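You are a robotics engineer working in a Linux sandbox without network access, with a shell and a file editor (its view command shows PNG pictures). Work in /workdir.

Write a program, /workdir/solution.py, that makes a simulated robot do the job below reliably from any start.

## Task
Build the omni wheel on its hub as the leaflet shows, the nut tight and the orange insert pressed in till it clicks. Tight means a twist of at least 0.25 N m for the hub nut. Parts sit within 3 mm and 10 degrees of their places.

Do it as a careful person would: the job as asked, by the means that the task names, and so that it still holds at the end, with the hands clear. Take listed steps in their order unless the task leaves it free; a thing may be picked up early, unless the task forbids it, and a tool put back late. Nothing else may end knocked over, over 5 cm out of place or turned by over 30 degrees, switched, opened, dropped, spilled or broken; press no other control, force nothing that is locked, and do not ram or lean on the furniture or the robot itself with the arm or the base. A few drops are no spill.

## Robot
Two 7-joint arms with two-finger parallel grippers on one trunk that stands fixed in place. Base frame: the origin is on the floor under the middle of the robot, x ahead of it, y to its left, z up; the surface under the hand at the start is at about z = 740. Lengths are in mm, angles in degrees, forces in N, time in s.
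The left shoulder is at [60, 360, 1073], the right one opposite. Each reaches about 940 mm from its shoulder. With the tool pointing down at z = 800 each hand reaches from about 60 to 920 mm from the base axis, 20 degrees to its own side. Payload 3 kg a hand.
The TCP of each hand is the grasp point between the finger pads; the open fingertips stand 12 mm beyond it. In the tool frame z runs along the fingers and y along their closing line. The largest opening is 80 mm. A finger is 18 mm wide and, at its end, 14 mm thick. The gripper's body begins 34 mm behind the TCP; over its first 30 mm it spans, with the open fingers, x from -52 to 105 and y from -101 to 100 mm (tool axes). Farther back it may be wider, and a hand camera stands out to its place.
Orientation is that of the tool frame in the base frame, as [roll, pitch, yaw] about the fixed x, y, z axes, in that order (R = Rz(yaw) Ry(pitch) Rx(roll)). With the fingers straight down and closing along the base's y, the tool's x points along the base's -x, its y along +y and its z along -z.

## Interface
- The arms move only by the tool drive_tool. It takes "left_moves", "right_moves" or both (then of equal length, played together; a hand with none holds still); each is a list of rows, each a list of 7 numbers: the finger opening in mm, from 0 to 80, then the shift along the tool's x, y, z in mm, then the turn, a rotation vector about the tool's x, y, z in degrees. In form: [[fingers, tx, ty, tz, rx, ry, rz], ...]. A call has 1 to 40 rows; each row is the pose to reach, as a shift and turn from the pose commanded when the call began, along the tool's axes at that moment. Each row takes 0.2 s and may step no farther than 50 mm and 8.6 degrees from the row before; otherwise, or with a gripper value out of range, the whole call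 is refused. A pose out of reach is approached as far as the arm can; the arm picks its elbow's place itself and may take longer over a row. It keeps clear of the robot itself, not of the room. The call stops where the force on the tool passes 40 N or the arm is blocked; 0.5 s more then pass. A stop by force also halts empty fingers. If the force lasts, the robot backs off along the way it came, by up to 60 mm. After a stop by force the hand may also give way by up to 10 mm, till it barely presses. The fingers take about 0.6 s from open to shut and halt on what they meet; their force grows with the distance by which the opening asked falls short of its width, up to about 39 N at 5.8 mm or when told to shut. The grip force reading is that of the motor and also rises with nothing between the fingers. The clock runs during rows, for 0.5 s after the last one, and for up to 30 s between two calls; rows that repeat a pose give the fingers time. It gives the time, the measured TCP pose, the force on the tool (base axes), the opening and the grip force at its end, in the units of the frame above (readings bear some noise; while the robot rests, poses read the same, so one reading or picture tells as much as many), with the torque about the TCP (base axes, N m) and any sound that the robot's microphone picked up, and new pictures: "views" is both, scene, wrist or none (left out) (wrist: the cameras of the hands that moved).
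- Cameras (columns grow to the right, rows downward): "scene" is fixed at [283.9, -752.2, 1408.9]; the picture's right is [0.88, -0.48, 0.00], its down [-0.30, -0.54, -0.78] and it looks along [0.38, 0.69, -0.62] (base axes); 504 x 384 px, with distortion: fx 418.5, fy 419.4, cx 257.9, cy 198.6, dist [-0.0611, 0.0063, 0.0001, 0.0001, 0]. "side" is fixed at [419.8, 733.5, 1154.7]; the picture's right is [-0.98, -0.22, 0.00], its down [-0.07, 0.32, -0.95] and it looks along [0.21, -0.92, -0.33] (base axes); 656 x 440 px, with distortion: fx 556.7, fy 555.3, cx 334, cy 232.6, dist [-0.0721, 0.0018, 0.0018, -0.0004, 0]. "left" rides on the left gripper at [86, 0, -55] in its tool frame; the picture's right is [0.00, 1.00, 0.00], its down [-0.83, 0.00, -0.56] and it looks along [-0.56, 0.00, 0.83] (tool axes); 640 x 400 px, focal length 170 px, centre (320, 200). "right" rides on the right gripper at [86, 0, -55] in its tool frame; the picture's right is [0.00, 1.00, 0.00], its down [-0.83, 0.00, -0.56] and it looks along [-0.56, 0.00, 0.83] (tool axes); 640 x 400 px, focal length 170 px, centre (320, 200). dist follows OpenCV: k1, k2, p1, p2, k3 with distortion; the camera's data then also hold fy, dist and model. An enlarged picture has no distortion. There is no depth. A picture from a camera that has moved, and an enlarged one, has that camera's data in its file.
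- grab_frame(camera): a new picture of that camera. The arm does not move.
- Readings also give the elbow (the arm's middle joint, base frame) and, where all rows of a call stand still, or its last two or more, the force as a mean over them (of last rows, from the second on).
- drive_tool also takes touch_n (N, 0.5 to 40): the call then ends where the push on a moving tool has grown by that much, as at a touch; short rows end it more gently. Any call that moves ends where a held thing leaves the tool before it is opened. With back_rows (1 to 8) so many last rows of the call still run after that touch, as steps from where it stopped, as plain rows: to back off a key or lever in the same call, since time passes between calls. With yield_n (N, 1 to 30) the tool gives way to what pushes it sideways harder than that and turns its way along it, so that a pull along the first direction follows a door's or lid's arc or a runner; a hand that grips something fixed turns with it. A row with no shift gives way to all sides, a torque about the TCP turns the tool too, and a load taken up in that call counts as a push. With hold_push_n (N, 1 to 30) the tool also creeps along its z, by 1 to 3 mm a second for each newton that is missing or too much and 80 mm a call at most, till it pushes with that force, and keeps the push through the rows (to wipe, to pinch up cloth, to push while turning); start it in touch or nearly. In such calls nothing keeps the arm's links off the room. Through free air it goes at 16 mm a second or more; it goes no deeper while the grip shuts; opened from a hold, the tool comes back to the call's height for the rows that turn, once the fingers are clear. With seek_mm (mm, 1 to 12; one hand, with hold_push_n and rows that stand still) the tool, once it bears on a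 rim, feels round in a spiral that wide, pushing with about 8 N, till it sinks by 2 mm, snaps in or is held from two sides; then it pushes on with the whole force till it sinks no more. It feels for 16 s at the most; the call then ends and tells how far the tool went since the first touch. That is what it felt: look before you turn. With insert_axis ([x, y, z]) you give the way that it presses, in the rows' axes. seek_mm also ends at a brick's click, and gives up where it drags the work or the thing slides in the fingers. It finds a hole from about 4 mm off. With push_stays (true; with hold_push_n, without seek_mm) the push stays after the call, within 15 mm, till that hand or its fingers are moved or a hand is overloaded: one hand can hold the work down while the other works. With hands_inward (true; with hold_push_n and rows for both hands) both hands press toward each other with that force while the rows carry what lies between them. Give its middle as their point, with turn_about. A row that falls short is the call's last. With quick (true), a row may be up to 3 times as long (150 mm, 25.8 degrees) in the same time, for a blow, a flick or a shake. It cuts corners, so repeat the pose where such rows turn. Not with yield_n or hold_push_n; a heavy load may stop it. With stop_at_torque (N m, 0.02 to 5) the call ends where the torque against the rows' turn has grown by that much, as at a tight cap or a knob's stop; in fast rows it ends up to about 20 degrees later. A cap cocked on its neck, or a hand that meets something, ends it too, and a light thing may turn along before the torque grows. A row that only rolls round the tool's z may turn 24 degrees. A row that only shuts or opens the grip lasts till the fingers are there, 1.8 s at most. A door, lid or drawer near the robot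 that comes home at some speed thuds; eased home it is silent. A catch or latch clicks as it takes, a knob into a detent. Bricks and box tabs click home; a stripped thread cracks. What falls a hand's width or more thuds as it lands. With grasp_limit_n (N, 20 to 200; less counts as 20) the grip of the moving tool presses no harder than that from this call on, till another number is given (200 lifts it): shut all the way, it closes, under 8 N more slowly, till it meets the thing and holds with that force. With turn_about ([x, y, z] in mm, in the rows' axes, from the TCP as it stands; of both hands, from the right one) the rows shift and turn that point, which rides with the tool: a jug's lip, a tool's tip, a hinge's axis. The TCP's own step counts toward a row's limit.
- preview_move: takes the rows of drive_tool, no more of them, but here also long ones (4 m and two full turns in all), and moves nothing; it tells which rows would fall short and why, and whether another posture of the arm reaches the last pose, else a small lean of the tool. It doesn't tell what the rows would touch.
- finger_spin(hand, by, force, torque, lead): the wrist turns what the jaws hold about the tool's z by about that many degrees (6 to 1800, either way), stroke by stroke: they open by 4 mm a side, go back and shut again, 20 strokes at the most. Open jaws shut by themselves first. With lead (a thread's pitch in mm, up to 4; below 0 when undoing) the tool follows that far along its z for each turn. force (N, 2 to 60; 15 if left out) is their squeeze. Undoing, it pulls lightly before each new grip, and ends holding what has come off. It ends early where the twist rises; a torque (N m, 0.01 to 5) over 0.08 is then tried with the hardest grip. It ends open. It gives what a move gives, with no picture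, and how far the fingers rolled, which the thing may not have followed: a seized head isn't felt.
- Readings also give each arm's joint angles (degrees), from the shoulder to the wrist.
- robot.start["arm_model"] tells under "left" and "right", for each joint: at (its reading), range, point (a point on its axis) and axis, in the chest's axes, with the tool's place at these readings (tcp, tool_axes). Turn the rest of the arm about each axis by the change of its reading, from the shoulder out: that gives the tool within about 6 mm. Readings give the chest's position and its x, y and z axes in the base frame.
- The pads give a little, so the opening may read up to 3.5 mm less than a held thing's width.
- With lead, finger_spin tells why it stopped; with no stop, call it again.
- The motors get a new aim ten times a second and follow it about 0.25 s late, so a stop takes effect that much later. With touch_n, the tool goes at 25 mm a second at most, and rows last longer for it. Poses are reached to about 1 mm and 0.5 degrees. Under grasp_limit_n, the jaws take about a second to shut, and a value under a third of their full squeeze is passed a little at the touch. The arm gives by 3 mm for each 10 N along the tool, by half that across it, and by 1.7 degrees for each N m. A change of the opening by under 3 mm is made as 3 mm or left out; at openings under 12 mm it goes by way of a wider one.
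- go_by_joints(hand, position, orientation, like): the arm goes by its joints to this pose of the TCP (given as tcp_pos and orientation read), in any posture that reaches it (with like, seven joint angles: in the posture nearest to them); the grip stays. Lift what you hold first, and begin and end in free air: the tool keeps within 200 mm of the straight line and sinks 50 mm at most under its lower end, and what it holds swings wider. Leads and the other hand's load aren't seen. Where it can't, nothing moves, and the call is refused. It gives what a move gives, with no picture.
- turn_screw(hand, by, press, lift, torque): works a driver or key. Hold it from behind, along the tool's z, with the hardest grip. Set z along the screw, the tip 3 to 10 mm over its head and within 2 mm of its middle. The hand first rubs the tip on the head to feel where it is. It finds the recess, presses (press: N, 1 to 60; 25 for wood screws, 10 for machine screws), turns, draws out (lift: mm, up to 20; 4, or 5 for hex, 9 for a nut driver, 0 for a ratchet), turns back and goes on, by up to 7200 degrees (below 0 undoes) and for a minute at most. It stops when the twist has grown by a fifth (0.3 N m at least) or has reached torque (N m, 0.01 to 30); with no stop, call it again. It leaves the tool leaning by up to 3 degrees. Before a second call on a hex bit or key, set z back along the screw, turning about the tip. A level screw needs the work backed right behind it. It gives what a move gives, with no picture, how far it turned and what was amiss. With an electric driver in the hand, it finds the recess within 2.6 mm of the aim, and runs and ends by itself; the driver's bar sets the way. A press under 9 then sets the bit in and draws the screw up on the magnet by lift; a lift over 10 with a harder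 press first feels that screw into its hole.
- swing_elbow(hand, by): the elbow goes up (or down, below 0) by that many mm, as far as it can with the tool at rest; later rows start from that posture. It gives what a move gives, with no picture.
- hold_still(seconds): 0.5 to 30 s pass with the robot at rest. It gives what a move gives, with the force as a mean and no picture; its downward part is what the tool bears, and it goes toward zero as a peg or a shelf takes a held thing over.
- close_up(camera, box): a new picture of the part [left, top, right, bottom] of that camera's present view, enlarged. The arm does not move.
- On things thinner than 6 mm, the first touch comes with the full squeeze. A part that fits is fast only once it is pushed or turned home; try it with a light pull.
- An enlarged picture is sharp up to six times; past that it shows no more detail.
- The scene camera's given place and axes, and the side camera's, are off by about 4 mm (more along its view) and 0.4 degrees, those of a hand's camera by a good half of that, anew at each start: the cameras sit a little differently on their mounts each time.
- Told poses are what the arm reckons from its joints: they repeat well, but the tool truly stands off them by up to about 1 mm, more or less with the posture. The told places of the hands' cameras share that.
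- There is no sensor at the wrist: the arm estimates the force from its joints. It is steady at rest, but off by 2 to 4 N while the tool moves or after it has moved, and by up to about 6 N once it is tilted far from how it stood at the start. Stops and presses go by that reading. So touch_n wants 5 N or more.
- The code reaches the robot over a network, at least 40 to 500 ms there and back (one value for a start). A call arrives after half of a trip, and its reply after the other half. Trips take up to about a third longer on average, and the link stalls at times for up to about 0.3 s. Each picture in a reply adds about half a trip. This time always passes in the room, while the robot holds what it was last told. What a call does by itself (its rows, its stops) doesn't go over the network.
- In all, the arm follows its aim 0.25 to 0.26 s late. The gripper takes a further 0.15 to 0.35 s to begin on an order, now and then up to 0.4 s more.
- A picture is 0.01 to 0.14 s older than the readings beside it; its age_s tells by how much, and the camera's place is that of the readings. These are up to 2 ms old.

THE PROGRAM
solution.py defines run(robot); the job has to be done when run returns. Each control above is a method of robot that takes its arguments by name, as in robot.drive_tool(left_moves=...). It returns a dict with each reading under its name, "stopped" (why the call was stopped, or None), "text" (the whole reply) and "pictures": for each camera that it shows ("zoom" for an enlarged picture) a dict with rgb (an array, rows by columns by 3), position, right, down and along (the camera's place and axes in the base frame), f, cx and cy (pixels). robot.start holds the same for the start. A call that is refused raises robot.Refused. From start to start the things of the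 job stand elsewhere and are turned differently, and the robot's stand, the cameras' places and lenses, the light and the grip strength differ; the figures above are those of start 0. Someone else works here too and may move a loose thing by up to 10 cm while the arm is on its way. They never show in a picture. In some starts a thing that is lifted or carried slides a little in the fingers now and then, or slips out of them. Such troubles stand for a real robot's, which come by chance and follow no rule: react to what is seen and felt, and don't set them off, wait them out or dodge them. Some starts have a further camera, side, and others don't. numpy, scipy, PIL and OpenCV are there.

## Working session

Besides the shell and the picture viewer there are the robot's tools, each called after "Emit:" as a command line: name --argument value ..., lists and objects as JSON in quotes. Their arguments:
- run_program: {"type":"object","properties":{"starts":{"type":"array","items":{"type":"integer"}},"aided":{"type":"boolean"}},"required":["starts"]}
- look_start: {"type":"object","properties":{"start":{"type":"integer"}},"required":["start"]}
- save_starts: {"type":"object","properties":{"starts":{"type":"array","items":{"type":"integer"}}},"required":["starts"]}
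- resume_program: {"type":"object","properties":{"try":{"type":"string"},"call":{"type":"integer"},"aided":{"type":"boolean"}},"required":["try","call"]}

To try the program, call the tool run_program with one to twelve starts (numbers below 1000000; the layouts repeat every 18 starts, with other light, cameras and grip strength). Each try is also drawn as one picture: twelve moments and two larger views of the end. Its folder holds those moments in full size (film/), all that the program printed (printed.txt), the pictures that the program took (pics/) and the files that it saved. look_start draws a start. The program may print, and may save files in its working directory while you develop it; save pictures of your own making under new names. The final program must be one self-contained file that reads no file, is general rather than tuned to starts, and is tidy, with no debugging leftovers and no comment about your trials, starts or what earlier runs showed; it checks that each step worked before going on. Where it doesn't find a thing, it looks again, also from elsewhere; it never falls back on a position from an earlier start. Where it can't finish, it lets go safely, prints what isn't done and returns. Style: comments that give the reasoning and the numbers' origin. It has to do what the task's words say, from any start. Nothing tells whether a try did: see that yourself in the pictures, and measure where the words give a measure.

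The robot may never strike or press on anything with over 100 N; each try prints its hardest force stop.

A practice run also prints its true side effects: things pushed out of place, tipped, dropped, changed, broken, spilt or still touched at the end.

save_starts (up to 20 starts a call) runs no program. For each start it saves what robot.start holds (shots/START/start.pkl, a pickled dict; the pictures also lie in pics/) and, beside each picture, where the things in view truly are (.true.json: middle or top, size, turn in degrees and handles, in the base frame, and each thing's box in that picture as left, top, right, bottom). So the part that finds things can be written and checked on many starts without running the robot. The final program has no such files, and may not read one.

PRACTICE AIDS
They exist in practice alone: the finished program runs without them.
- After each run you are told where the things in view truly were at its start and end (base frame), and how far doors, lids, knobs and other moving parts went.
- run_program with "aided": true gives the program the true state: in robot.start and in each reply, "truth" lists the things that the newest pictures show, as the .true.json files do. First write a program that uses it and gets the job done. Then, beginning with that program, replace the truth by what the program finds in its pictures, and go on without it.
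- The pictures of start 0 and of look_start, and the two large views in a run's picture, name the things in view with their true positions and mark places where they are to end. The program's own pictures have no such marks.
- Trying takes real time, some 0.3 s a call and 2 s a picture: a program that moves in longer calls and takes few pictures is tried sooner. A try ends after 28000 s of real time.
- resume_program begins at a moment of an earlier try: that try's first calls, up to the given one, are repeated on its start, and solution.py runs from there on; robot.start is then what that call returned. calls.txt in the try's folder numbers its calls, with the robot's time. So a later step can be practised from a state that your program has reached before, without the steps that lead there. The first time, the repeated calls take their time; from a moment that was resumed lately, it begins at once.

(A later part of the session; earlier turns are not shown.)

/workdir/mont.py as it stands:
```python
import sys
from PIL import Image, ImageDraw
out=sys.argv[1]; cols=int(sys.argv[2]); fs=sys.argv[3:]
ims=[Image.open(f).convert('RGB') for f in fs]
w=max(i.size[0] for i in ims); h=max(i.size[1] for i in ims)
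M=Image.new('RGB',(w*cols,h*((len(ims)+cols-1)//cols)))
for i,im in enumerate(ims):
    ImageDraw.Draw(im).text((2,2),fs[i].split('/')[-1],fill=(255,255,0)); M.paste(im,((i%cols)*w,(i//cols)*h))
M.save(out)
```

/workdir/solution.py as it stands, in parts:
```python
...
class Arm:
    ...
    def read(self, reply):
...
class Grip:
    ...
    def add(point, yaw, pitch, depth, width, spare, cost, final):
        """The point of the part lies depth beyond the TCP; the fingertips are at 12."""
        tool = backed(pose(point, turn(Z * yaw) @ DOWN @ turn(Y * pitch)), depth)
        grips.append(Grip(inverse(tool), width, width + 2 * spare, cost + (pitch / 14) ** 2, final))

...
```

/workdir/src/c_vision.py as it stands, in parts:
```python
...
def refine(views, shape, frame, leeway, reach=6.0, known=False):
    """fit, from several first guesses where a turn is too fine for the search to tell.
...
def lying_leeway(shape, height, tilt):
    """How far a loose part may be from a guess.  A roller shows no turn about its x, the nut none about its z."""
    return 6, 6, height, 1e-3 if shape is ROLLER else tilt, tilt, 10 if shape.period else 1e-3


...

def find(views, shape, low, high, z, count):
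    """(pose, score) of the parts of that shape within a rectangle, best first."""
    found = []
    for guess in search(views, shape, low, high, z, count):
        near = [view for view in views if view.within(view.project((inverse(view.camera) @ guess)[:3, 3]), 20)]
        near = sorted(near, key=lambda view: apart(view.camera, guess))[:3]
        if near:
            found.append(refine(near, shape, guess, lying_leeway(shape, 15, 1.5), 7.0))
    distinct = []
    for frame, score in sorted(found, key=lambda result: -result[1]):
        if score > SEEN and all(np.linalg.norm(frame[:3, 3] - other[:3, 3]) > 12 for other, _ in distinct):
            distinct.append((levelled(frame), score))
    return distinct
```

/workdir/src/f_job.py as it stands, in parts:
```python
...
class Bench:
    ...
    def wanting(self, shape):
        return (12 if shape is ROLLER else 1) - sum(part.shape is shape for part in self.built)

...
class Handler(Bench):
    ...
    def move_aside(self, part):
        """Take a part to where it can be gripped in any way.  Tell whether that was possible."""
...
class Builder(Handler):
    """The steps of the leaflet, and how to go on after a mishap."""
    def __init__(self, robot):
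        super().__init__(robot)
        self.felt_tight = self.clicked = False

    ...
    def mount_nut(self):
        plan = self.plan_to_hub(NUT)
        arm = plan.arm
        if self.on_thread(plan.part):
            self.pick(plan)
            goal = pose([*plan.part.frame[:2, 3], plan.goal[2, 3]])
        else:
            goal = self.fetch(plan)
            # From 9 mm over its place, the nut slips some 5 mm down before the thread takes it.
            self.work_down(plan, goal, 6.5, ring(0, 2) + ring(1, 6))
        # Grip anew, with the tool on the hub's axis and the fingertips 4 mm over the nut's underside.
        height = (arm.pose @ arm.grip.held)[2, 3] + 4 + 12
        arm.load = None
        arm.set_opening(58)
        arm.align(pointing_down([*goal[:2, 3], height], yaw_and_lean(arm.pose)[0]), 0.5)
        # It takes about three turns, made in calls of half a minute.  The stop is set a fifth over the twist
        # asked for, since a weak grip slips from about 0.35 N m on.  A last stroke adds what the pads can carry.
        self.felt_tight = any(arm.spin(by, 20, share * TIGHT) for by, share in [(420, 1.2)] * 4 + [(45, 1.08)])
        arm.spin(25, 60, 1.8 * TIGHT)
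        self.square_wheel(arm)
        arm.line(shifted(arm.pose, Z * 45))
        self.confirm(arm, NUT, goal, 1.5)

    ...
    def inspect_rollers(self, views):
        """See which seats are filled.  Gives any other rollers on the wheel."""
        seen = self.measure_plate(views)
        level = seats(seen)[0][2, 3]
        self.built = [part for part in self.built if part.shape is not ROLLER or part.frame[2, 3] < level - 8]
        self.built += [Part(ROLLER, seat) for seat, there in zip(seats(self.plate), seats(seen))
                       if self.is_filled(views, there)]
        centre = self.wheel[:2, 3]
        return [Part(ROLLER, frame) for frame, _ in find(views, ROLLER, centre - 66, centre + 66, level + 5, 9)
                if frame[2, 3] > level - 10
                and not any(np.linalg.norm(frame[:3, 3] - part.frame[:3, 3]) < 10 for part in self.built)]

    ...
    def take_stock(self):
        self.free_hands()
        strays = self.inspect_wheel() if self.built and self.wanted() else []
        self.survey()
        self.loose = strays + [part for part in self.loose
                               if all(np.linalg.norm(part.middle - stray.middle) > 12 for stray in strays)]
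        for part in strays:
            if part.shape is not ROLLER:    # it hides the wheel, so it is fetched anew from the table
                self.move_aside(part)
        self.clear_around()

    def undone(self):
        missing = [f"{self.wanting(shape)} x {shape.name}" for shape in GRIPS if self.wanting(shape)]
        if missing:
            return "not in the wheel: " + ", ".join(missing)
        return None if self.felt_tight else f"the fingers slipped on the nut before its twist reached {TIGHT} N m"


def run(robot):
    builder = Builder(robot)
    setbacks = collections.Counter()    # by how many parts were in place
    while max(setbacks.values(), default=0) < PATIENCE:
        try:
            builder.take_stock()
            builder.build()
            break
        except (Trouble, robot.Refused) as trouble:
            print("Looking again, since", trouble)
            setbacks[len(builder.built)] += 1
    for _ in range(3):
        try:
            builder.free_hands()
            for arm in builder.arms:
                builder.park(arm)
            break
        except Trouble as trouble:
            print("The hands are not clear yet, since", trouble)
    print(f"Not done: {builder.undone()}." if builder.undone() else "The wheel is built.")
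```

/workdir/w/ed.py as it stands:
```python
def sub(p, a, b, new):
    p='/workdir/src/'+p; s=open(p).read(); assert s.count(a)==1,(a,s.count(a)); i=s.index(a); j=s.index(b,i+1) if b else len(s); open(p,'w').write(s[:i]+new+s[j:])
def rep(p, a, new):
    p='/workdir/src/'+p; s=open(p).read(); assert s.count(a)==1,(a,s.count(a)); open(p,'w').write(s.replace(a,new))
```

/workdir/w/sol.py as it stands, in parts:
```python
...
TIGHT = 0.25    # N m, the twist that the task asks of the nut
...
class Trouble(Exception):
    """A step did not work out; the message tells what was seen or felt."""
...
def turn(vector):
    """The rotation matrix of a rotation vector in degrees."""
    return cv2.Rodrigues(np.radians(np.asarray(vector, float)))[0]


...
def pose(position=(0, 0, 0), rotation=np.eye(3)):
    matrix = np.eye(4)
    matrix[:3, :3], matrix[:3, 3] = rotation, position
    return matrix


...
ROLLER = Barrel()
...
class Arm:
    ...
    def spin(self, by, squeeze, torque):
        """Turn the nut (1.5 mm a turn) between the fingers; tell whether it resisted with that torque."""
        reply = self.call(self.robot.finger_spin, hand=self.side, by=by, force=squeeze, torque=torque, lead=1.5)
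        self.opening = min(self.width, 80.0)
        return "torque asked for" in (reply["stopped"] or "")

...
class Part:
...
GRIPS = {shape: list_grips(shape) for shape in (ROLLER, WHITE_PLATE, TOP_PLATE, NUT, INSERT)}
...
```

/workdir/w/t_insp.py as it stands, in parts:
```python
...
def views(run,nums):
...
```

```bash
cd /workdir/w; python fits.py 032_start4 571 577 587 604; cat fits.py | head -40
```

```text
from dev import *
def load(run):
    out=[];ims={}
    with open(f'/workdir/runs/{run}/fits.pkl','rb') as f:
        while True:
            try: d=pickle.load(f)
            except EOFError: break
            V=[]
            for v in d['views']:
                if v['jpg'] is not None: ims[v['key']]=v['jpg']
                a=FA(v['side']); a.mount=v['mount']; a.white=v['white']
                w=View.__new__(View); w.arm=a; w.png=ims[v['key']]
                for k in('focal','centre','told','tool','width','hub'): setattr(w,k,v[k])
                V.append(w)
            d['V']=V; d['S']={s.name:s for s in [*GRIPS,BOTTOM_PLATE,HUB]}[d['shape']]; out.append(d)
    return out
def ready(d):
    for w in d['V']:
        if not hasattr(w,'rgb'): w.rgb=cv2.imdecode(w.png,1)
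    return d['V']
def pic(d,k=0,frame=None):
    im=draw(ready(d)[k],[(d['S'],d['result'][0] if frame is None else frame)]); cv2.putText(im,f"{d['call']} {d['shape']} {d['result'][1]:.2f}",(5,20),0,.6,(255,255,0),2); return im
if __name__=='__main__':
    ims=[]
    for a in sys.argv[1:]:
        if '_start' in a: F=load(a); continue
        c,_,k=a.partition(':'); ds=[d for d in F if d['call']==int(c)]; ims.append(pic(ds[int(k or -1)]))
    sheet(ims,min(3,len(ims)))
```

View /workdir/w/m.png

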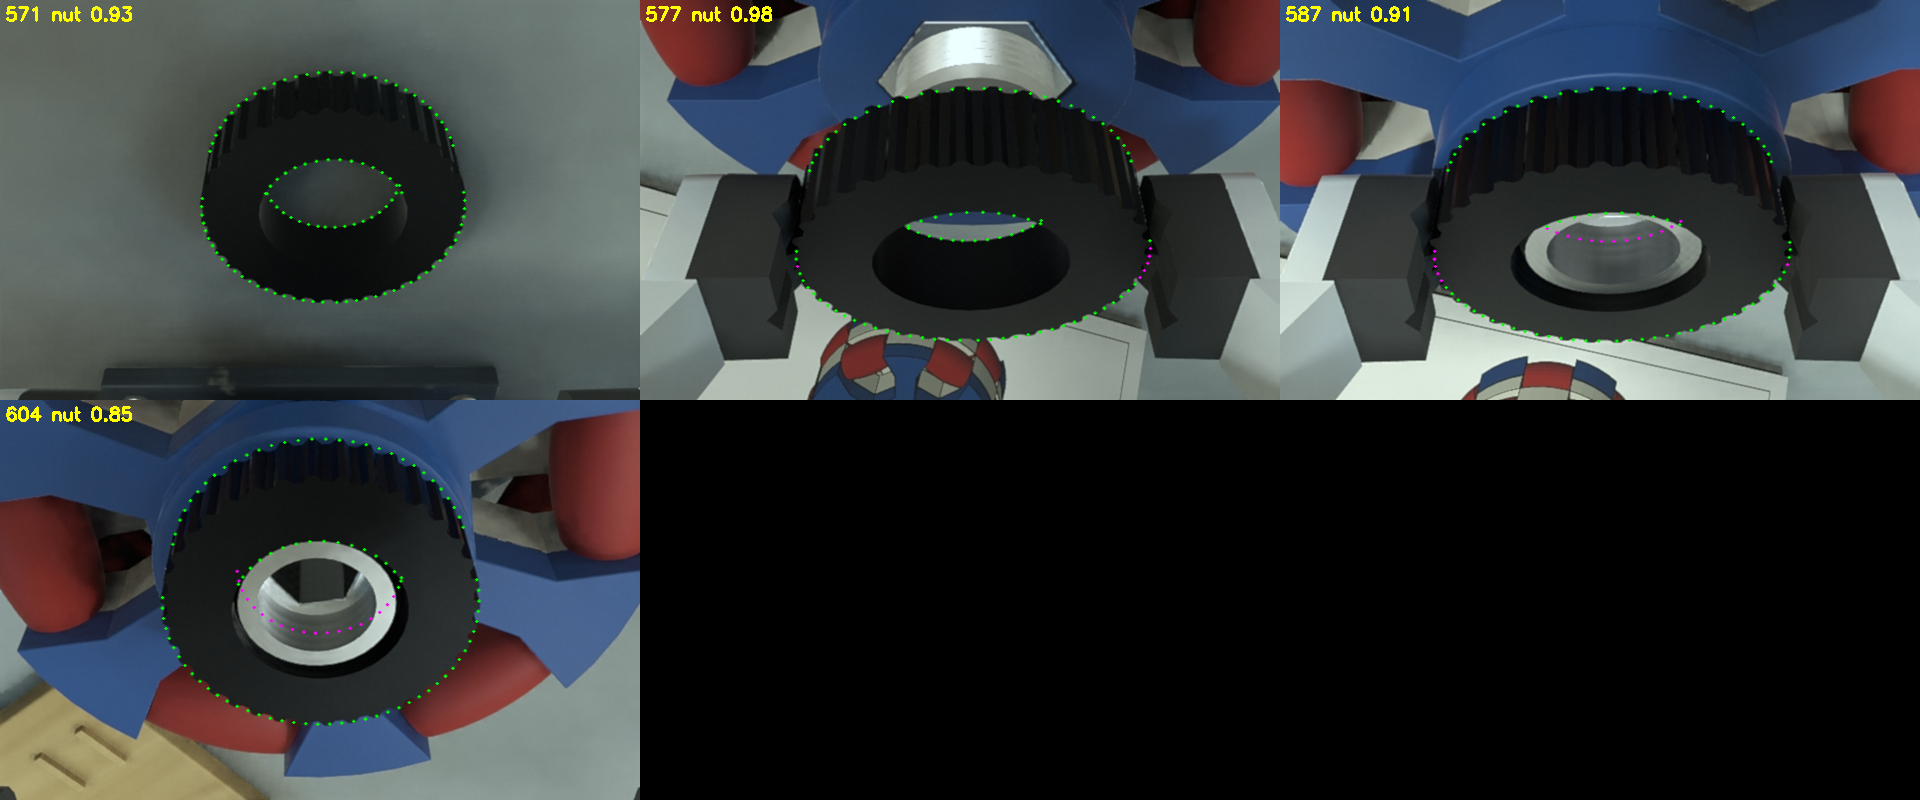

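```bash
cd /workdir; grep -n "DROP\|TROUBLE\|find roller\|PICK white" runs/032_start17/log.txt | cut -c1-330; cat w/t_insp.py | head -30; cat w/picno.py
```

```text
3:[  44   80.8]    find roller [([584, 193, 758], 0.98), ([617, -287, 750], 0.97), ([784, 127, 750], 0.96), ([428, 186, 750], 0.95), ([525, -201, 750], 0.94), ([744, -254, 749], 0.93), ([620, 330, 749], 0.9), ([440, 91, 750], 0.83), ([520, -71, 750], 0.82), ([527, 70, 751], 0.8), ([424, -37, 750], 0.74), ([522, -14, 751], 0.7), 
46:[  98  173.1] DROP roller row 9 of 15 [672.9   57.31 864.73]
47:[  99  178.1] TROUBLE the roller slipped from the fingers
57:[ 106  193.7]    find roller [([688, 112, 770], 0.88), ([644, 33, 770], 0.7)]
58:[ 132  234.3]    find roller [([620, 330, 750], 0.99), ([784, 127, 750], 0.99), ([428, 186, 749], 0.96), ([744, -254, 749], 0.93), ([525, -201, 750], 0.92), ([617, -287, 749], 0.89), ([440, 91, 749], 0.85), ([520, -71, 749], 0.82), ([422, -37, 750], 0.79), ([688, 112, 770], 0.77), ([757, 424, 758], 0.52)]
120:[ 224  368.8] DROP roller row 9 of 17 [625.73  52.57 854.81]
121:[ 225  375.3] TROUBLE the roller slipped from the fingers
141:[ 232  390.7]    find roller [([688, 112, 771], 0.88), ([644, 85, 771], 0.84), ([735, 85, 768], 0.81), ([689, 8, 770], 0.79), ([734, 35, 770], 0.76), ([644, 33, 770], 0.71)]
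142:[ 258  433.6]    find roller [([617, -286, 750], 0.97), ([428, 186, 750], 0.95), ([744, -254, 749], 0.94), ([525, -201, 750], 0.89), ([561, 107, 750], 0.83), ([688, 8, 770], 0.77), ([733, 87, 770], 0.7), ([643, 86, 771], 0.69), ([735, 35, 768], 0.65), ([688, 112, 768], 0.6), ([795, 417, 760], 0.5), ([757, 425, 758], 0.48), (
157:[ 261  451.8] PICK white plate left c0.0 w42 o54 [766.28 251.51 739.9 ] h43.7 t0.0 -> [689.17  59.98 772.96] lean [ 0. -0.] [ 0. -0.] yaw 59 45
469:[ 350  551.0] TROUBLE the white plate caught on the hub
492:[ 358  569.8]    find roller [([688, 111, 771], 0.87), ([689, 8, 770], 0.84), ([658, 41, 782], 0.83), ([644, 85, 771], 0.79), ([735, 84, 768], 0.79), ([734, 34, 770], 0.73), ([644, 33, 770], 0.62)]
493:[ 385  614.5]    find roller [([428, 186, 750], 0.95), ([617, -286, 750], 0.94), ([525, -201, 750], 0.92), ([744, -254, 749], 0.92), ([561, 107, 750], 0.84), ([688, 112, 771], 0.78), ([644, 85, 770], 0.69), ([829, 497, 733], 0.52)]
508:[ 388  635.2] PICK white plate left c0.0 w42 o54 [440.03 -34.58 739.63] h-0.2 t0.0 -> [689.17  59.98 772.96] lean [ 0. -0.] [ 0. -0.] yaw 15 45
820:[ 470  733.2] TROUBLE the white plate caught on the hub
843:[ 479  753.5]    find roller [([689, 112, 770], 0.88), ([644, 86, 770], 0.84), ([658, 41, 781], 0.83), ([689, 8, 770], 0.83), ([735, 85, 769], 0.79), ([734, 34, 770], 0.77), ([644, 33, 770], 0.65)]
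844:[ 505  796.3]    find roller [([617, -286, 750], 0.97), ([428, 186, 749], 0.96), ([744, -254, 749], 0.95), ([525, -201, 750], 0.94), ([561, 107, 750], 0.8), ([644, 86, 769], 0.76), ([688, 8, 770], 0.75), ([734, 86, 770], 0.73), ([735, 34, 769], 0.68), ([688, 112, 769], 0.63), ([757, 425, 758], 0.47), ([797, 417, 759], 0.47),
859:[ 508  816.2] PICK white plate left c0.1 w42 o54 [462.19  41.09 739.7 ] h-0.7 t0.0 -> [689.17  59.98 772.96] lean [ 0. -0.] [ 0. -0.] yaw 29 60
1171:[ 583  906.4] TROUBLE the white plate caught on the hub
from fits import *
import json
def views(run,nums):
    F=load(run); arms={}
    for d in F:
        for v in d['V']: arms[v.arm.side]=v.arm; hub=v.hub if v.hub is not None else None
    hub=[v.hub for d in F for v in d['V'] if v.hub is not None][-1]
    side=F[-1]['V'][0].arm.side
    out=[]
    for n in nums:
        j=json.load(open(f'/workdir/runs/{run}/pics/{n:03d}_zoom.json')); j['rgb']=np.array(Image.open(f'/workdir/runs/{run}/pics/{n:03d}_zoom.png').convert('RGB'))
        a=arms[side]; a.width=60; a.pose=np.eye(4); v=View(j,a); v.tool=v.told@inverse(CAMERA); v.hub=hub; out.append(v)
    return out,hub
if __name__=='__main__':
  for run,nums,shape in (('024_start13',(401,403),NUT),('024_start15',(486,489),INSERT)):
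    V,wheel=views(run,nums); c=wheel[:2,3]; level=wheel[2,3]+LEVEL[shape]
    for z in np.arange(level-4,wheel[2,3]+THREAD_TOP+5,12):
        G=search(V,shape,c-50,c+50,z,1); print(run,z,[g[:3,3] for g in G])
        for g in G:
            f,s=refine(V,shape,g,lying_leeway(shape,15,1.5),7.0); f2,s2=refine(V,shape,g,lying_leeway(shape,15,1.5),7.0,True); print('  ',f[:3,3]-wheel[:3,3],tilt_of(f),s,s2)
    sheet([np.repeat((likeness(v.colours,shape.colour)*255).astype(np.uint8)[...,None],3,2) for v in V],2,f'/workdir/w/m{shape is NUT:d}.png')
import sys,glob,os
def picno(run,call):
    # the number of the picture file taken by that close_up call of calls.txt
    cu=[int(l.split()[0]) for l in open(f'/workdir/runs/{run}/calls.txt') if 'close_up' in l]
    fs=sorted(int(os.path.basename(f).split('_')[0]) for f in glob.glob(f'/workdir/runs/{run}/pics/*_zoom.png'))
    return dict(zip(cu,fs)) if call is None else dict(zip(cu,fs))[call]
if __name__=='__main__':
    d=picno(sys.argv[1],None); print({k:v for k,v in d.items() if int(sys.argv[2])<=k<=int(sys.argv[3])})
```

```bash
cd /workdir; python w/picno.py 032_start17 100 110; python w/picno.py 032_start17 226 236;  python w/picno.py 032_start17 352 362; sed -n 47,57p runs/032_start17/log.txt | cut -c1-200; grep -n "DROP\|TROUBLE\|find roller" runs/032_start12/log.txt | tail -14 | cut -c1-330
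```

```text
{104: 128, 106: 130, 108: 133, 110: 135}
{230: 266, 232: 268, 234: 270, 236: 272}
{356: 399, 358: 401, 360: 403, 362: 405}
[  99  178.1] TROUBLE the roller slipped from the fingers
[ 106  193.7]    fit bottom plate 0.81 [688.5   59.78 772.62] h30.2 t0.1 d[-0.68  0.17 -0.34][ 0.11 -0.07 -0.08]
[ 106  193.7]    fit bottom plate 0.81 [688.5   59.78 772.62] h30.2 t0.1 d[-0.67  0.22 -0.34][ 0.1  -0.07 -4.08]
[ 106  193.7]    fit bottom plate 0.81 [688.5   59.78 772.62] h30.2 t0.1 d[-0.69  0.12 -0.34][ 0.11 -0.07  3.92]
[ 106  193.7]    fit roller 0.00 [732.87  84.63 769.96] h121.4 t0.1 d[-0.83  0.85  0.08][-0.    0.05  1.24]
[ 106  193.7]    fit roller 0.87 [688.14 111.96 770.12] h-179.6 t0.1 d[ 0.19 -0.47  0.19][ 0.   -0.07  0.22]
[ 106  193.7]    fit roller 0.09 [646.63  84.43 769.84] h-119.5 t0.2 d[-0.56  3.12 -0.03][0.   0.13 0.35]
[ 106  193.7]    fit roller 0.70 [643.62  33.24 769.73] h-59.9 t0.2 d[ 0.38 -0.44 -0.02][-0.   -0.29 -0.13]
[ 106  193.7]    fit roller 0.00 [688.25   8.89 769.82] h1.6 t0.3 d[-0.41  0.8   0.11][ 0.   -0.21  1.4 ]
[ 106  193.7]    fit roller 0.00 [731.75  35.99 769.82] h61.5 t0.1 d[0.86 2.34 0.05][ 0.   -0.02  1.32]
[ 106  193.7]    find roller [([688, 112, 770], 0.88), ([644, 33, 770], 0.7)]
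276:[ 423  765.8] DROP roller row 7 of 13 [739.07 -84.99 836.51]
277:[ 424  771.5] TROUBLE the roller slipped from the fingers
287:[ 430  781.8]    find roller [([639, 60, 793], 0.73), ([742, 59, 793], 0.61)]
288:[ 457  826.5]    find roller [([408, 160, 750], 0.95), ([525, 312, 749], 0.94), ([574, -260, 749], 0.91)]
332:[ 512  916.9] TROUBLE no loose roller is in sight
342:[ 518  928.0]    find roller [([639, 61, 793], 0.76), ([664, 16, 793], 0.75), ([717, 105, 793], 0.74), ([666, 105, 793], 0.67), ([742, 59, 793], 0.61)]
343:[ 544  970.9]    find roller [([795, 416, 759], 0.49), ([757, 424, 759], 0.48)]
348:[ 544  970.9] TROUBLE no loose roller is in sight
358:[ 548  991.3]    find roller [([662, 15, 793], 0.74), ([637, 60, 792], 0.73), ([663, 104, 792], 0.7), ([714, 103, 792], 0.66), ([740, 58, 792], 0.62)]
359:[ 575 1036.9]    find roller [([701, -2, 749], 0.51)]
364:[ 575 1036.9] TROUBLE no grip takes a roller to the wheel
374:[ 579 1070.0]    find roller [([662, 15, 793], 0.75), ([637, 60, 793], 0.72), ([663, 104, 792], 0.69), ([740, 58, 792], 0.64), ([714, 104, 792], 0.62)]
375:[ 605 1113.9]    find roller [([799, 417, 759], 0.46)]
380:[ 605 1113.9] TROUBLE no loose roller is in sight
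```

```bash
cd /workdir; P=runs/032_start17/pics; python mont.py w/m.png 3 $P/128_zoom.png $P/130_zoom.png $P/266_zoom.png $P/268_zoom.png $P/399_zoom.png $P/401_zoom.png; python w/picno.py 032_start12 544 552
```

```text
{546: 598, 548: 600, 550: 602, 552: 604}
```

View /workdir/w/m.png

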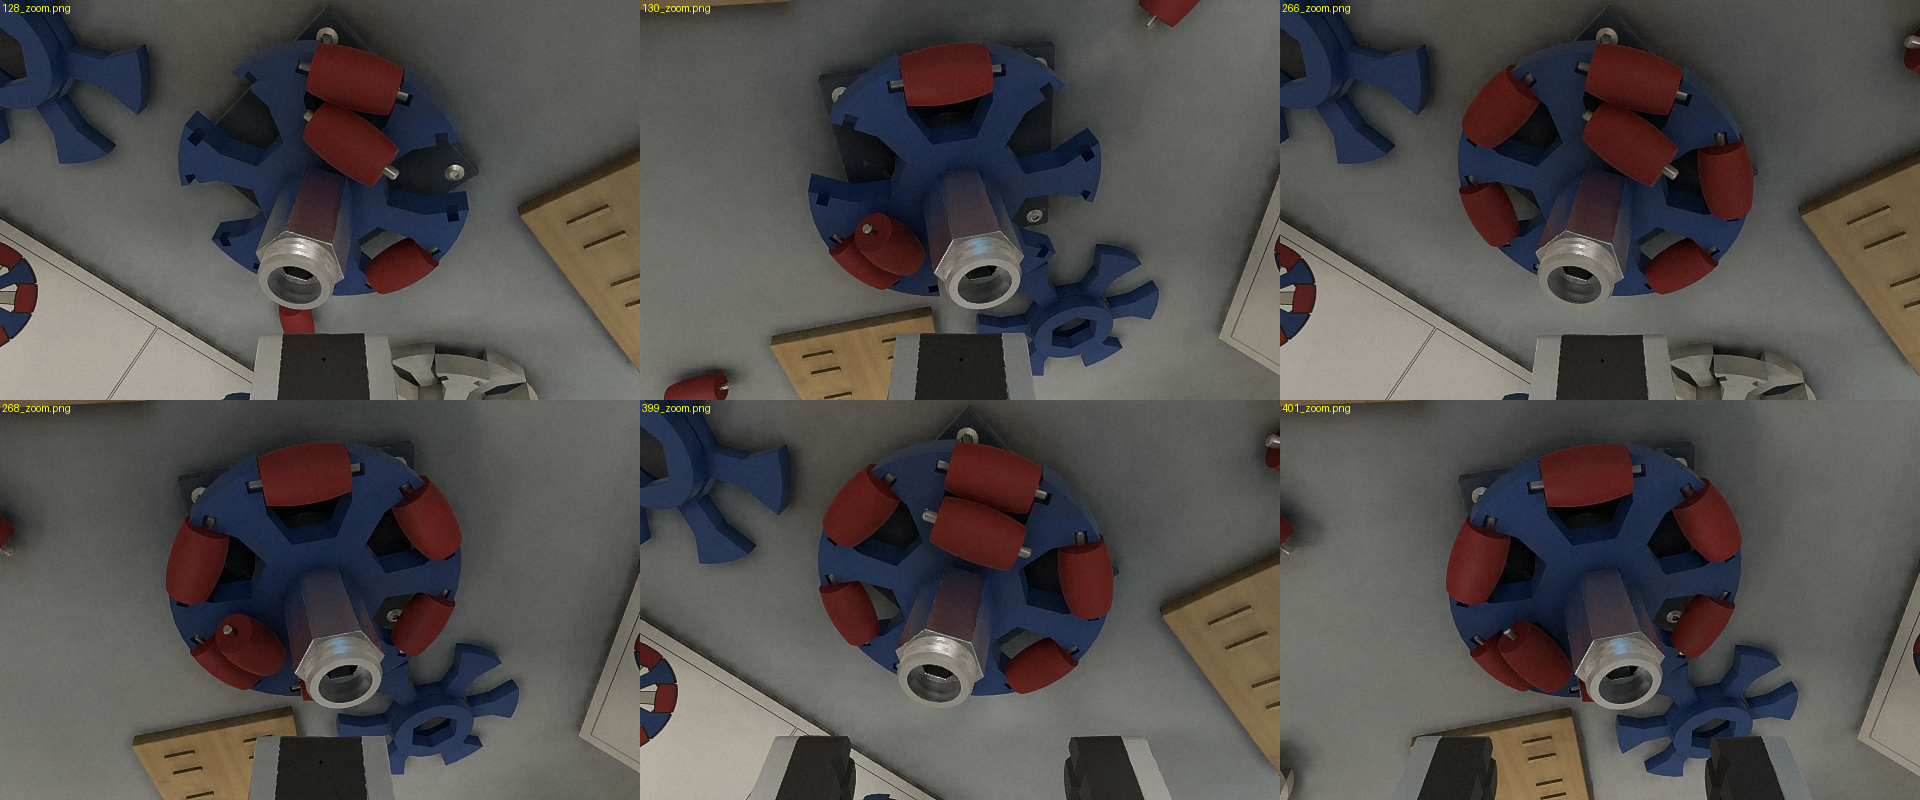

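```bash
cd /workdir; cp -r src w/src_032; cat w/ed.py; cat w/dev.py | head -40; cat build.sh
PYTHONPATH=w python - <<'E'
from ed import *
rep('src/c_vision.py','''def find(views, shape, low, high, z, count):
    """(pose, score) of the parts of that shape within a rectangle, best first."""
''','''def find(views, shape, low, high, z, count, tilts=(0,)):
    """(pose, score) of the parts of that shape within a rectangle, best first."""
''')
rep('src/c_vision.py','''        if near:
            found.append(refine(near, shape, guess, lying_leeway(shape, 15, 1.5), 7.0))
''','''        found += [refine(near, shape, guess @ pose(rotation=turn(Y * tilt)),
                         lying_leeway(shape, 15, 10 if tilt else 1.5), 7.0) for tilt in tilts if near]
''')
rep('src/f_job.py','''        centre = self.wheel[:2, 3]
        return [Part(ROLLER, frame) for frame, _ in find(views, ROLLER, centre - 66, centre + 66, level + 5, 9)
                if frame[2, 3] > level - 10
''','''        centre = self.wheel[:2, 3]
        found = find(views, ROLLER, centre - 66, centre + 66, level + 8, 9, (0, -25, 25))   # a pin may hang in a gap
        return [Part(ROLLER, frame) for frame, _ in found if frame[2, 3] > level - 10
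''')
rep('src/f_job.py','''        for part in strays:
            if part.shape is not ROLLER:    # it hides the wheel, so it is fetched anew from the table
                self.move_aside(part)
''','''        for part in strays:     # it is in the way, and is fetched anew from the table
            self.move_aside(part)
''')
E
./build.sh dev
cat > w/t_tilt.py <<'E'
from t_insp import *
import time
for run,nums in (('032_start17',(128,130)),('032_start17',(266,268)),('032_start17',(399,401))):
    V,wheel=views(run,nums); c=wheel[:2,3]; level=wheel[2,3]-2.8
    t=time.time()
    for dz in (5,8,12):
        F=find(V,ROLLER,c-66,c+66,level+dz,9,(0,-25,25))
        print(run,nums,dz,[(f[:3,3].round().astype(int).tolist(),round(math.degrees(math.asin(f[2,0]))),round(float(s),2)) for f,s in F])
    print(time.time()-t)
E
cd w; python t_tilt.py
```

```text
def sub(p, a, b, new):
    p='/workdir/src/'+p; s=open(p).read(); assert s.count(a)==1,(a,s.count(a)); i=s.index(a); j=s.index(b,i+1) if b else len(s); open(p,'w').write(s[:i]+new+s[j:])
def rep(p, a, new):
    p='/workdir/src/'+p; s=open(p).read(); assert s.count(a)==1,(a,s.count(a)); open(p,'w').write(s.replace(a,new))
import sys,pickle,glob,time; sys.path[:0]=['/workdir','/workdir/w']
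src=''.join(open(f).read() for f in sorted(glob.glob('/workdir/src/*.py')))
open('/workdir/w/sol.py','w').write(src)
from sol import *
from truth import truth
from PIL import Image
np.set_printoptions(precision=2,suppress=True,linewidth=170)
class FA:
    def __init__(s,side): s.side=side; s.mount=np.eye(4); s.white=np.ones(3)
def mkviews(D,arms=None):
    arms=arms or {s:FA(s) for s in('left','right')}; V=[]
    for d in D:
        a=arms[d['side']]; a.pose=d['tool']; a.width=d['width']; V.append(View(d['pic'],a))
    return V,arms
def survey_views(i):
    V,arms=mkviews(pickle.load(open(f'/workdir/data/survey{i}.pkl','rb')))
    for a in arms.values(): a.white=white_gains([v for v in V if v.arm is a])
    return V,arms
def draw(view,items,im=None):
    im=view.rgb.copy() if im is None else im
    for shape,frame in items:
        tc=inverse(view.camera)@frame; P,_,_=shape.edges(inverse(tc)[:3,3]); ok=view.shows(place(frame,P))
        for u,o in zip(view.project(place(tc,P)),ok): cv2.circle(im,(int(round(u[0]*4)),int(round(u[1]*4))),4,(0,255,0) if o else (255,0,255),-1,cv2.LINE_AA,2)
    return im
def sheet(ims,cols=3,f='/workdir/w/m.png'):
    ims=list(ims)
    while len(ims)%cols: ims.append(ims[0]*0)
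    Image.fromarray(np.vstack([np.hstack(ims[i:i+cols]) for i in range(0,len(ims),cols)])).save(f)
#!/bin/bash
# build.sh [dev] [extra file]
cd /workdir; cat src/*.py > solution.py
[ "$1" = dev ] && cat w/z_dev.py >> solution.py
[ -n "$2" ] && cat "$2" >> solution.py
python -c "import ast;ast.parse(open('/workdir/solution.py').read())"; wc -l solution.py
1733 solution.pyTraceback (most recent call last):
  File "<stdin>", line 2, in <module>
  File "/workdir/w/ed.py", line 4, in rep
    p='/workdir/src/'+p; s=open(p).read(); assert s.count(a)==1,(a,s.count(a)); open(p,'w').write(s.replace(a,new))
                           ~~~~^^^
FileNotFoundError: [Errno 2] No such file or directory: '/workdir/src/src/c_vision.py'
Traceback (most recent call last):
  File "/workdir/w/t_tilt.py", line 7, in <module>
    F=find(V,ROLLER,c-66,c+66,level+dz,9,(0,-25,25))
TypeError: find() takes 6 positional arguments but 7 were given
```

```bash
cd /workdir; 
PYTHONPATH=w python - <<'E'
from ed import *
rep('c_vision.py','''def find(views, shape, low, high, z, count):
    """(pose, score) of the parts of that shape within a rectangle, best first."""
''','''def find(views, shape, low, high, z, count, tilts=(0,)):
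    """(pose, score) of the parts of that shape within a rectangle, best first."""
''')
rep('c_vision.py','''        if near:
            found.append(refine(near, shape, guess, lying_leeway(shape, 15, 1.5), 7.0))
''','''        found += [refine(near, shape, guess @ pose(rotation=turn(Y * tilt)),
                         lying_leeway(shape, 15, 10 if tilt else 1.5), 7.0) for tilt in tilts if near]
''')
rep('f_job.py','''        centre = self.wheel[:2, 3]
        return [Part(ROLLER, frame) for frame, _ in find(views, ROLLER, centre - 66, centre + 66, level + 5, 9)
                if frame[2, 3] > level - 10
''','''        centre = self.wheel[:2, 3]
        found = find(views, ROLLER, centre - 66, centre + 66, level + 8, 9, (0, -25, 25))   # a pin may hang in a gap
        return [Part(ROLLER, frame) for frame, _ in found if frame[2, 3] > level - 10
''')
rep('f_job.py','''        for part in strays:
            if part.shape is not ROLLER:    # it hides the wheel, so it is fetched anew from the table
                self.move_aside(part)
''','''        for part in strays:     # it is in the way, and is fetched anew from the table
            self.move_aside(part)
''')
E
./build.sh dev; cd w; python t_tilt.py
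```

```text
1732 solution.py
032_start17 (128, 130) 5 [([688, 112, 770], 0, 0.88), ([657, 47, 781], 20, 0.84), ([644, 33, 770], 0, 0.7)]
032_start17 (128, 130) 8 [([688, 112, 770], 0, 0.88), ([657, 47, 781], 20, 0.84), ([644, 33, 770], 0, 0.7)]
032_start17 (128, 130) 12 [([688, 112, 770], 0, 0.88), ([657, 47, 781], 20, 0.84)]
1.3034641742706299
032_start17 (266, 268) 5 [([688, 112, 771], 0, 0.89), ([644, 85, 771], 0, 0.84), ([657, 47, 781], 20, 0.81), ([735, 85, 768], 0, 0.81), ([689, 8, 770], 0, 0.79), ([734, 35, 770], 0, 0.76), ([644, 33, 770], 0, 0.71)]
032_start17 (266, 268) 8 [([688, 112, 771], 0, 0.88), ([644, 85, 771], 0, 0.84), ([657, 47, 781], 20, 0.82), ([735, 85, 768], 0, 0.81), ([689, 8, 770], 0, 0.79), ([734, 35, 770], 0, 0.76), ([644, 33, 770], 0, 0.72)]
032_start17 (266, 268) 12 [([688, 112, 771], 0, 0.88), ([644, 85, 771], 0, 0.84), ([657, 47, 781], 20, 0.82), ([733, 86, 770], 0, 0.81), ([689, 8, 770], 0, 0.79), ([734, 35, 770], 0, 0.76)]
3.48132061958313
032_start17 (399, 401) 5 [([688, 111, 771], 0, 0.87), ([658, 41, 782], 0, 0.84), ([689, 8, 770], 0, 0.84), ([644, 85, 771], 0, 0.79), ([735, 84, 768], 0, 0.79), ([734, 34, 770], 0, 0.73), ([644, 33, 770], 0, 0.62)]
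032_start17 (399, 401) 8 [([688, 111, 771], 0, 0.87), ([689, 8, 770], 0, 0.84), ([658, 41, 782], 0, 0.84), ([734, 85, 770], 0, 0.8), ([644, 85, 771], 0, 0.79), ([734, 34, 770], 0, 0.73), ([644, 33, 770], 0, 0.62)]
032_start17 (399, 401) 12 [([688, 111, 771], 0, 0.87), ([658, 41, 782], 0, 0.84), ([689, 8, 770], 0, 0.84), ([734, 85, 770], 0, 0.8), ([644, 85, 771], 0, 0.79), ([734, 34, 770], 0, 0.73), ([643, 33, 771], 0, 0.48)]
3.6250874996185303
```

```bash
cd /workdir; 
PYTHONPATH=w python - <<'E'
from ed import *
rep('f_job.py','''        self.felt_tight = any(arm.spin(by, 20, share * TIGHT) for by, share in [(420, 1.2)] * 4 + [(45, 1.08)])
''','''        if not any(arm.spin(by, 20, share * TIGHT) for by, share in [(420, 1.2)] * 4 + [(45, 1.08)]):
            raise Trouble(f"the nut turns without coming to a twist of {TIGHT} N m")
''')
rep('f_job.py','self.felt_tight = self.clicked = False','self.clicked = False')
sub('f_job.py','    def undone(self):','def run(robot):','''    def undone(self):
        return ", ".join(f"{self.wanting(shape)} x {shape.name}" for shape in GRIPS if self.wanting(shape))


''')
rep('f_job.py','''print(f"Not done: {builder.undone()}." if''','''print(f"Not done. Still to be fitted: {builder.undone()}." if''')
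E
cat > w/x_twice.py <<'E'

_ts = Builder.take_stock
def take_stock(s):
    if not s.built:
        _ts(s)
    _ts(s)
Builder.take_stock = take_stock
E
./build.sh dev w/x_twice.py; grep -n "" runs/032_start17/calls.txt | sed -n '97,103p'; for d in runs/03[01]_*; do awk '{ if (match($0,/\], [0-9.]+, [0-9.]+, \[/)) {s=substr($0,RSTART+3,RLENGTH-6); split(s,a,", "); if (a[2]+0>m) m=a[2]+0 } } END {printf "%s ", m}' $d/joints.txt; done
```

```text
1737 solution.py
97:97 171.6 s drive_tool
98:98 173.1 s drive_tool
99:99 178.1 s drive_tool
100:100 179.5 s drive_tool
101:101 180.6 s drive_tool
102:102 186.1 s drive_tool
103:103 188.2 s drive_tool
32.9 41.5 24.8 34.9 40.8 23.9 27.9 43.8 29.9 30.8 27.7 41.8 34.6 36.8 26.8 27.8 27.8 44.7 33 27.8 29.8 39.7 30.7 43.8 
```

Emit:
resume_program --try "032_start17" --call 101 --aided false

```text
start 17: the program ran to its end; ended at 1086 s after 510 calls; force stops 0; side effects: none; picture: runs/033_start17/film.png
truly, at the start (base frame, mm): white middle plate middle [768.0, 252.0, 755.0], turned -76.0 degrees; blue top plate middle [754.0, -74.0, 749.0], turned 0.0 degrees; red roller middle [622.0, 330.0, 750.0], turned 45.0 degrees; red roller middle [785.0, 128.0, 750.0], turned -36.0 degrees; red roller middle [528.0, 70.0, 750.0], turned 42.0 degrees; red roller middle [586.0, 194.0, 758.0], turned 65.0 degrees; red roller middle [442.0, 91.0, 750.0], turned 30.0 degrees; red roller middle [523.0, -13.0, 750.0], turned 16.0 degrees; red roller middle [430.0, 186.0, 750.0], turned 85.0 degrees; red roller middle [519.0, -71.0, 750.0], turned -85.0 degrees; red roller middle [525.0, -201.0, 750.0], turned -36.0 degrees; red roller middle [617.0, -287.0, 750.0], turned -172.0 degrees; red roller middle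 [744.0, -254.0, 750.0], turned 27.0 degrees; red roller middle [424.0, -37.0, 750.0], turned 77.0 degrees; hub nut middle [465.0, 262.0, 745.0], turned 10.0 degrees; orange hub insert middle [814.0, 54.0, 749.0], turned -7.0 degrees
truly, at the end (base frame, mm): white middle plate middle [690.0, 60.0, 788.0], turned -90.0 degrees; blue top plate middle [690.0, 60.0, 804.0], turned 30.0 degrees; red roller middle [735.0, 86.0, 770.0], turned 30.0 degrees; red roller middle [716.0, 15.0, 792.0], turned -60.0 degrees; red roller middle [645.0, 34.0, 770.0], turned 30.0 degrees; red roller middle [690.0, 112.0, 770.0], turned 90.0 degrees; red roller middle [645.0, 86.0, 770.0], turned -30.0 degrees; red roller middle [664.0, 15.0, 792.0], turned -120.0 degrees; red roller middle [638.0, 60.0, 792.0], turned 0.0 degrees; red roller middle [690.0, 8.0, 770.0], turned -90.0 degrees; red roller middle [742.0, 60.0, 792.0], turned 0.0 degrees; red roller middle [716.0, 105.0, 792.0], turned -120.0 degrees; red roller middle [664.0, 106.0, 792.0], turned -60.0 degrees; red roller middle [735.0, 34.0, 770.0], turned -30.0 degrees; hub nut middle [690.0, 60.0, 818.0], turned 7.0 degrees; orange hub insert middle [690.0, 60.0, 825.0], turned 31.0 degrees
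Looking again, since the white plate caught on the hub
The wheel is built.
calls 510 time 1086.2
```

```bash
cd /workdir; grep -n "TROUBLE\|find roller\|PICK\|set down" runs/033_start17/log.txt | cut -c1-250 | head -24; grep -n "lowered" runs/033_start17/log.txt | sed -n 1,30p | cut -c1-150
```

```text
3:[  47  264.8]    find roller [([617, -286, 749], 0.97), ([784, 127, 749], 0.97), ([744, -254, 749], 0.94), ([429, 186, 749], 0.94), ([525, -201, 749], 0.94), ([621, 330, 749], 0.9), ([520, -71, 749], 0.8), ([425, -37, 750], 0.77), ([440, 91, 749], 
18:[  54  290.2]    find roller [([688, 112, 770], 0.89), ([657, 47, 781], 0.82), ([643, 33, 770], 0.69)]
19:[  81  332.7]    find roller [([620, 330, 750], 0.99), ([784, 127, 750], 0.98), ([428, 186, 749], 0.95), ([617, -287, 750], 0.94), ([525, -201, 750], 0.94), ([744, -254, 749], 0.91), ([440, 91, 750], 0.83), ([423, -37, 750], 0.79), ([688, 112, 770
25:[  82  332.7] PICK roller right c1.8 w30 o37.0 [518.22 -71.17 749.66] h5.0 t0.0 -> [689.41   8.28 773.47] lean [ 0. -0.] [4.   0.01] yaw 95 90
38:[  98  373.4] PICK roller right c2.0 w30 o37.0 [440.29  90.78 749.55] h120.5 t0.0 -> [644.41  85.59 773.47] lean [ 0. -0.] [ 0. -0.] yaw 30 -30
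51:[ 114  398.5] PICK roller left c1.8 w30 o37.0 [620.4  329.61 749.81] h135.5 t0.0 -> [733.87  86.21 773.47] lean [ 0. -0.] [-2.03  3.45] yaw -134 -150
64:[ 136  425.9] PICK roller left c2.9 w30 o37.0 [422.83 -36.97 749.97] h167.9 t0.0 -> [734.28  34.45 773.47] lean [ 0. -0.] [1.97 3.48] yaw -102 150
78:[ 153  450.4] PICK roller left c1.5 w20 o30 [784.01 127.04 749.69] h56.6 t0.0 -> [460.   112.   749.47] lean [-4.4  -6.68] [ 0. -0.] yaw -123 -135
84:[ 163  473.9] set down [532.46   8.12 749.47] h-134.8 t0.0
94:[ 166  478.1] PICK white plate left c0.0 w42 o54 [766.57 251.11 739.63] h43.7 t0.0 -> [689.32  59.98 772.77] lean [ 0. -0.] [ 0. -0.] yaw -166 -180
280:[ 246  562.8] TROUBLE the white plate caught on the hub
283:[ 250  574.1] set down [ 441.55 -293.27  739.47] h120.3 t0.0
303:[ 255  589.2]    find roller [([688, 111, 770], 0.89), ([643, 85, 770], 0.84), ([657, 42, 781], 0.84), ([734, 84, 768], 0.81), ([689, 7, 770], 0.79), ([733, 33, 770], 0.79), ([644, 32, 770], 0.66)]
304:[ 281  632.9]    find roller [([617, -286, 750], 0.97), ([429, 186, 749], 0.96), ([525, -201, 749], 0.95), ([744, -254, 749], 0.93), ([533, 8, 749], 0.81), ([689, 8, 771], 0.76), ([644, 85, 769], 0.72), ([733, 85, 770], 0.65), ([734, 33, 769], 0.
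310:[ 282  632.9] PICK roller right c0.0 w30 o37.0 [656.63  42.22 781.06] h116.8 t0.0 -> [512.    88.   749.47] lean [ 0. -0.] [ 0. -0.] yaw 27 45
316:[ 292  667.6] set down [459.59  39.63 749.47] h-45.1 t0.0
326:[ 295  672.0] PICK white plate right c0.0 w42 o54 [ 443.54 -293.26  739.67] h0.4 t0.0 -> [689.32  59.98 772.77] lean [ 0. -0.] [ 0. -0.] yaw 30 60
374:[ 314  706.1] PICK roller right c0.0 w30 o37.0 [532.76   8.07 748.84] h46.2 t0.0 -> [715.64  15.48 795.47] lean [ 0. -0.] [ 0. -0.] yaw 136 121
387:[ 329  726.2] PICK roller right c0.1 w30 o37.0 [459.59  39.63 749.47] h-45.1 t0.0 -> [663.94  14.94 795.47] lean [ 0. -0.] [ 0. -0.] yaw 45 61
400:[ 347  748.5] PICK roller right c0.3 w30 o37.0 [428.59 185.96 749.17] h174.9 t0.0 -> [637.62  59.45 795.47] lean [ 0. -0.] [ 0. -0.] yaw 85 1
413:[ 366  776.7] PICK roller left c0.0 w30 o37.0 [ 525.17 -201.35  749.4 ] h54.3 t0.0 -> [741.01  60.74 795.47] lean [ 0. -0.] [ 0. -0.] yaw 144 -179
426:[ 389  813.1] PICK roller right c1.4 w30 o37.0 [ 744.17 -254.31  748.99] h116.7 t0.0 -> [662.81 104.36 795.47] lean [ 0. -0.] [3.43 2.05] yaw 27 -59
439:[ 410  838.5] PICK roller right c5.7 w30 o37.0 [ 617.16 -286.43  749.61] h98.6 t0.0 -> [714.3  105.24 795.47] lean [ 0. -0.] [ 3.5  -1.93] yaw 9 61
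461:[ 428  865.0] PICK top plate right c0.1 w52 o64 [753.97 -73.72 740.11] h0.2 t0.0 -> [689.32  59.98 794.77] lean [ 0. -0.] [ 0. -0.] yaw 105 136
36:[  94  369.9]    lowered by 11.1 f5: [690.7   7.6 785.6]
49:[ 109  389.9]    lowered by 12.3 f5: [645.1  86.1 785.4]
62:[ 132  422.8]    lowered by 11.2 f5: [736.7  87.6 786.3]
76:[ 149  447.0]    lowered by 12.1 f5: [734.4  34.1 788.2]
83:[ 161  470.4]    lowered by 19.5 f6: [532.2   7.9 755. ]
121:[ 177  500.8]    lowered by 52.4 f6: [689.1  59.7 826.9]
127:[ 186  508.0]    lowered by 20.4 f6: [688.7  59.4 826.8]
151:[ 190  512.7]    lowered by 20.9 f6: [688.4  59.8 826.5]
175:[ 197  519.5]    lowered by 20.6 f6: [688.3  59.9 826.1]
181:[ 204  525.2]    lowered by 20.2 f6: [688.2  59.7 826.2]
187:[ 208  528.6]    lowered by 20.6 f6: [687.6  59.4 825.9]
211:[ 216  536.2]    lowered by 19.7 f6: [688.   59.7 826.5]
235:[ 224  544.0]    lowered by 20.5 f6: [687.5  60.  826.1]
241:[ 228  547.2]    lowered by 20.5 f6: [686.8  59.8 826.3]
247:[ 236  553.6]    lowered by 20.5 f6: [686.9  59.1 826.6]
253:[ 240  557.1]    lowered by 21.6 f6: [687.7  59.1 825.9]
277:[ 244  561.8]    lowered by 20.4 f6: [687.4  59.3 826.1]
282:[ 248  570.8]    lowered by 19.5 f6: [ 440.2 -292.4  775.8]
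315:[ 290  664.4]    lowered by 19.5 f6: [459.9  39.9 765.1]
352:[ 308  700.5]    lowered by 51.4 f6: [690.3  60.4 808. ]
385:[ 325  723.1]    lowered by 11.9 f5: [717.6  14.2 808.5]
398:[ 343  745.2]    lowered by 11.8 f5: [664.5  14.9 809.2]
411:[ 361  768.3]    lowered by 11.6 f5: [637.5  59.8 807.9]
424:[ 383  802.4]    lowered by 11.3 f5: [737.3  59.8 808.6]
437:[ 406  835.4]    lowered by 12.5 f5: [662.1 106.2 808.3]
450:[ 422  857.5]    lowered by 12.2 f5: [714.6 104.5 807.8]
487:[ 439  884.6]    lowered by 30.4 f6: [690.2  60.  817. ]
522:[ 464  917.9]    lowered by 11.8 f6: [690.2  60.3 831.1]
548:[ 497 1065.2]    lowered by 9.7 f6: [690.1  60.6 839. ]
554:[ 503 1073.4]    lowered by 8.0 f5: [689.7  59.6 847.6]
```

```bash
cd /workdir; ./build.sh; awk 'length>116 {print FILENAME":"FNR": "length": "$0}' src/*.py; python -m pyflakes solution.py 2>&1 | head; python -m pycodestyle --max-line-length=120 solution.py 2>&1 | head; python - <<'E'
import re,ast,collections
s=open('/workdir/solution.py').read()
t=ast.parse(s)
names=set()
for n in ast.walk(t):
    if isinstance(n,(ast.FunctionDef,ast.ClassDef)): names.add(n.name)
    if isinstance(n,ast.Name) and isinstance(n.ctx,ast.Store): names.add(n.id)
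    if isinstance(n,ast.Attribute) and isinstance(n.ctx,ast.Store): names.add(n.attr)
    if isinstance(n,ast.arg): names.add(n.arg)
print([n for n in names if len(re.findall(r'\b'+n+r'\b',s))<2])
E
```

```text
1647 solution.py
src/c_vision.py:194: 120:     offset = offsets[peak] + step * np.clip(0.5 * (before - after) / np.minimum(before - 2 * top + after, -1e-9), -1, 1)
src/e_plan.py:175: 117:         for cost, pick in stances(arm, heights, shape, part.frame, grip, grip.opening, False, limit - grip.cost)[:2]:
src/e_plan.py:191: 118:             for cost, _ in stances(arm, heights, part.shape, part.frame, grip, grip.opening, False, best - grip.cost):
src/f_job.py:117: 117:                 frame, share = fit(near, BOTTOM_PLATE, frame, (6, 6, 6, 1e-3, 1e-3, 3), reach, (3, 3, 3, .4, .4, .4))
src/f_job.py:331: 118:             if (not plan or plan.cost > 8) and any(self.make_room(part) for part in ([plan.part] if plan else parts)):
src/f_job.py:384: 121:         frame, score = max((refine(views, plate.shape, plate.frame @ upright([0, 0, 0], by), (2, 2, 1, 0.1, 0.1, 3), 3.0)
src/f_job.py:421: 118:                 seat = min(seats(self.measure_plate([self.plate_view(arm)])), key=lambda seat: apart(seat, plan.goal))
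src/f_job.py:475: 117:         frame, score = refine([view], shape, goal, (0.7, 0.7, 3, 2, 2, 4 if shape.period else 1e-3), 4.0, known=True)
src/f_job.py:600: 117:         found = find(views, ROLLER, centre - 66, centre + 66, level + 8, 9, (0, -25, 25))   # a pin may hang in a gap
python3.13: No module named pyflakes
python3.13: No module named pycodestyle
['run']
```

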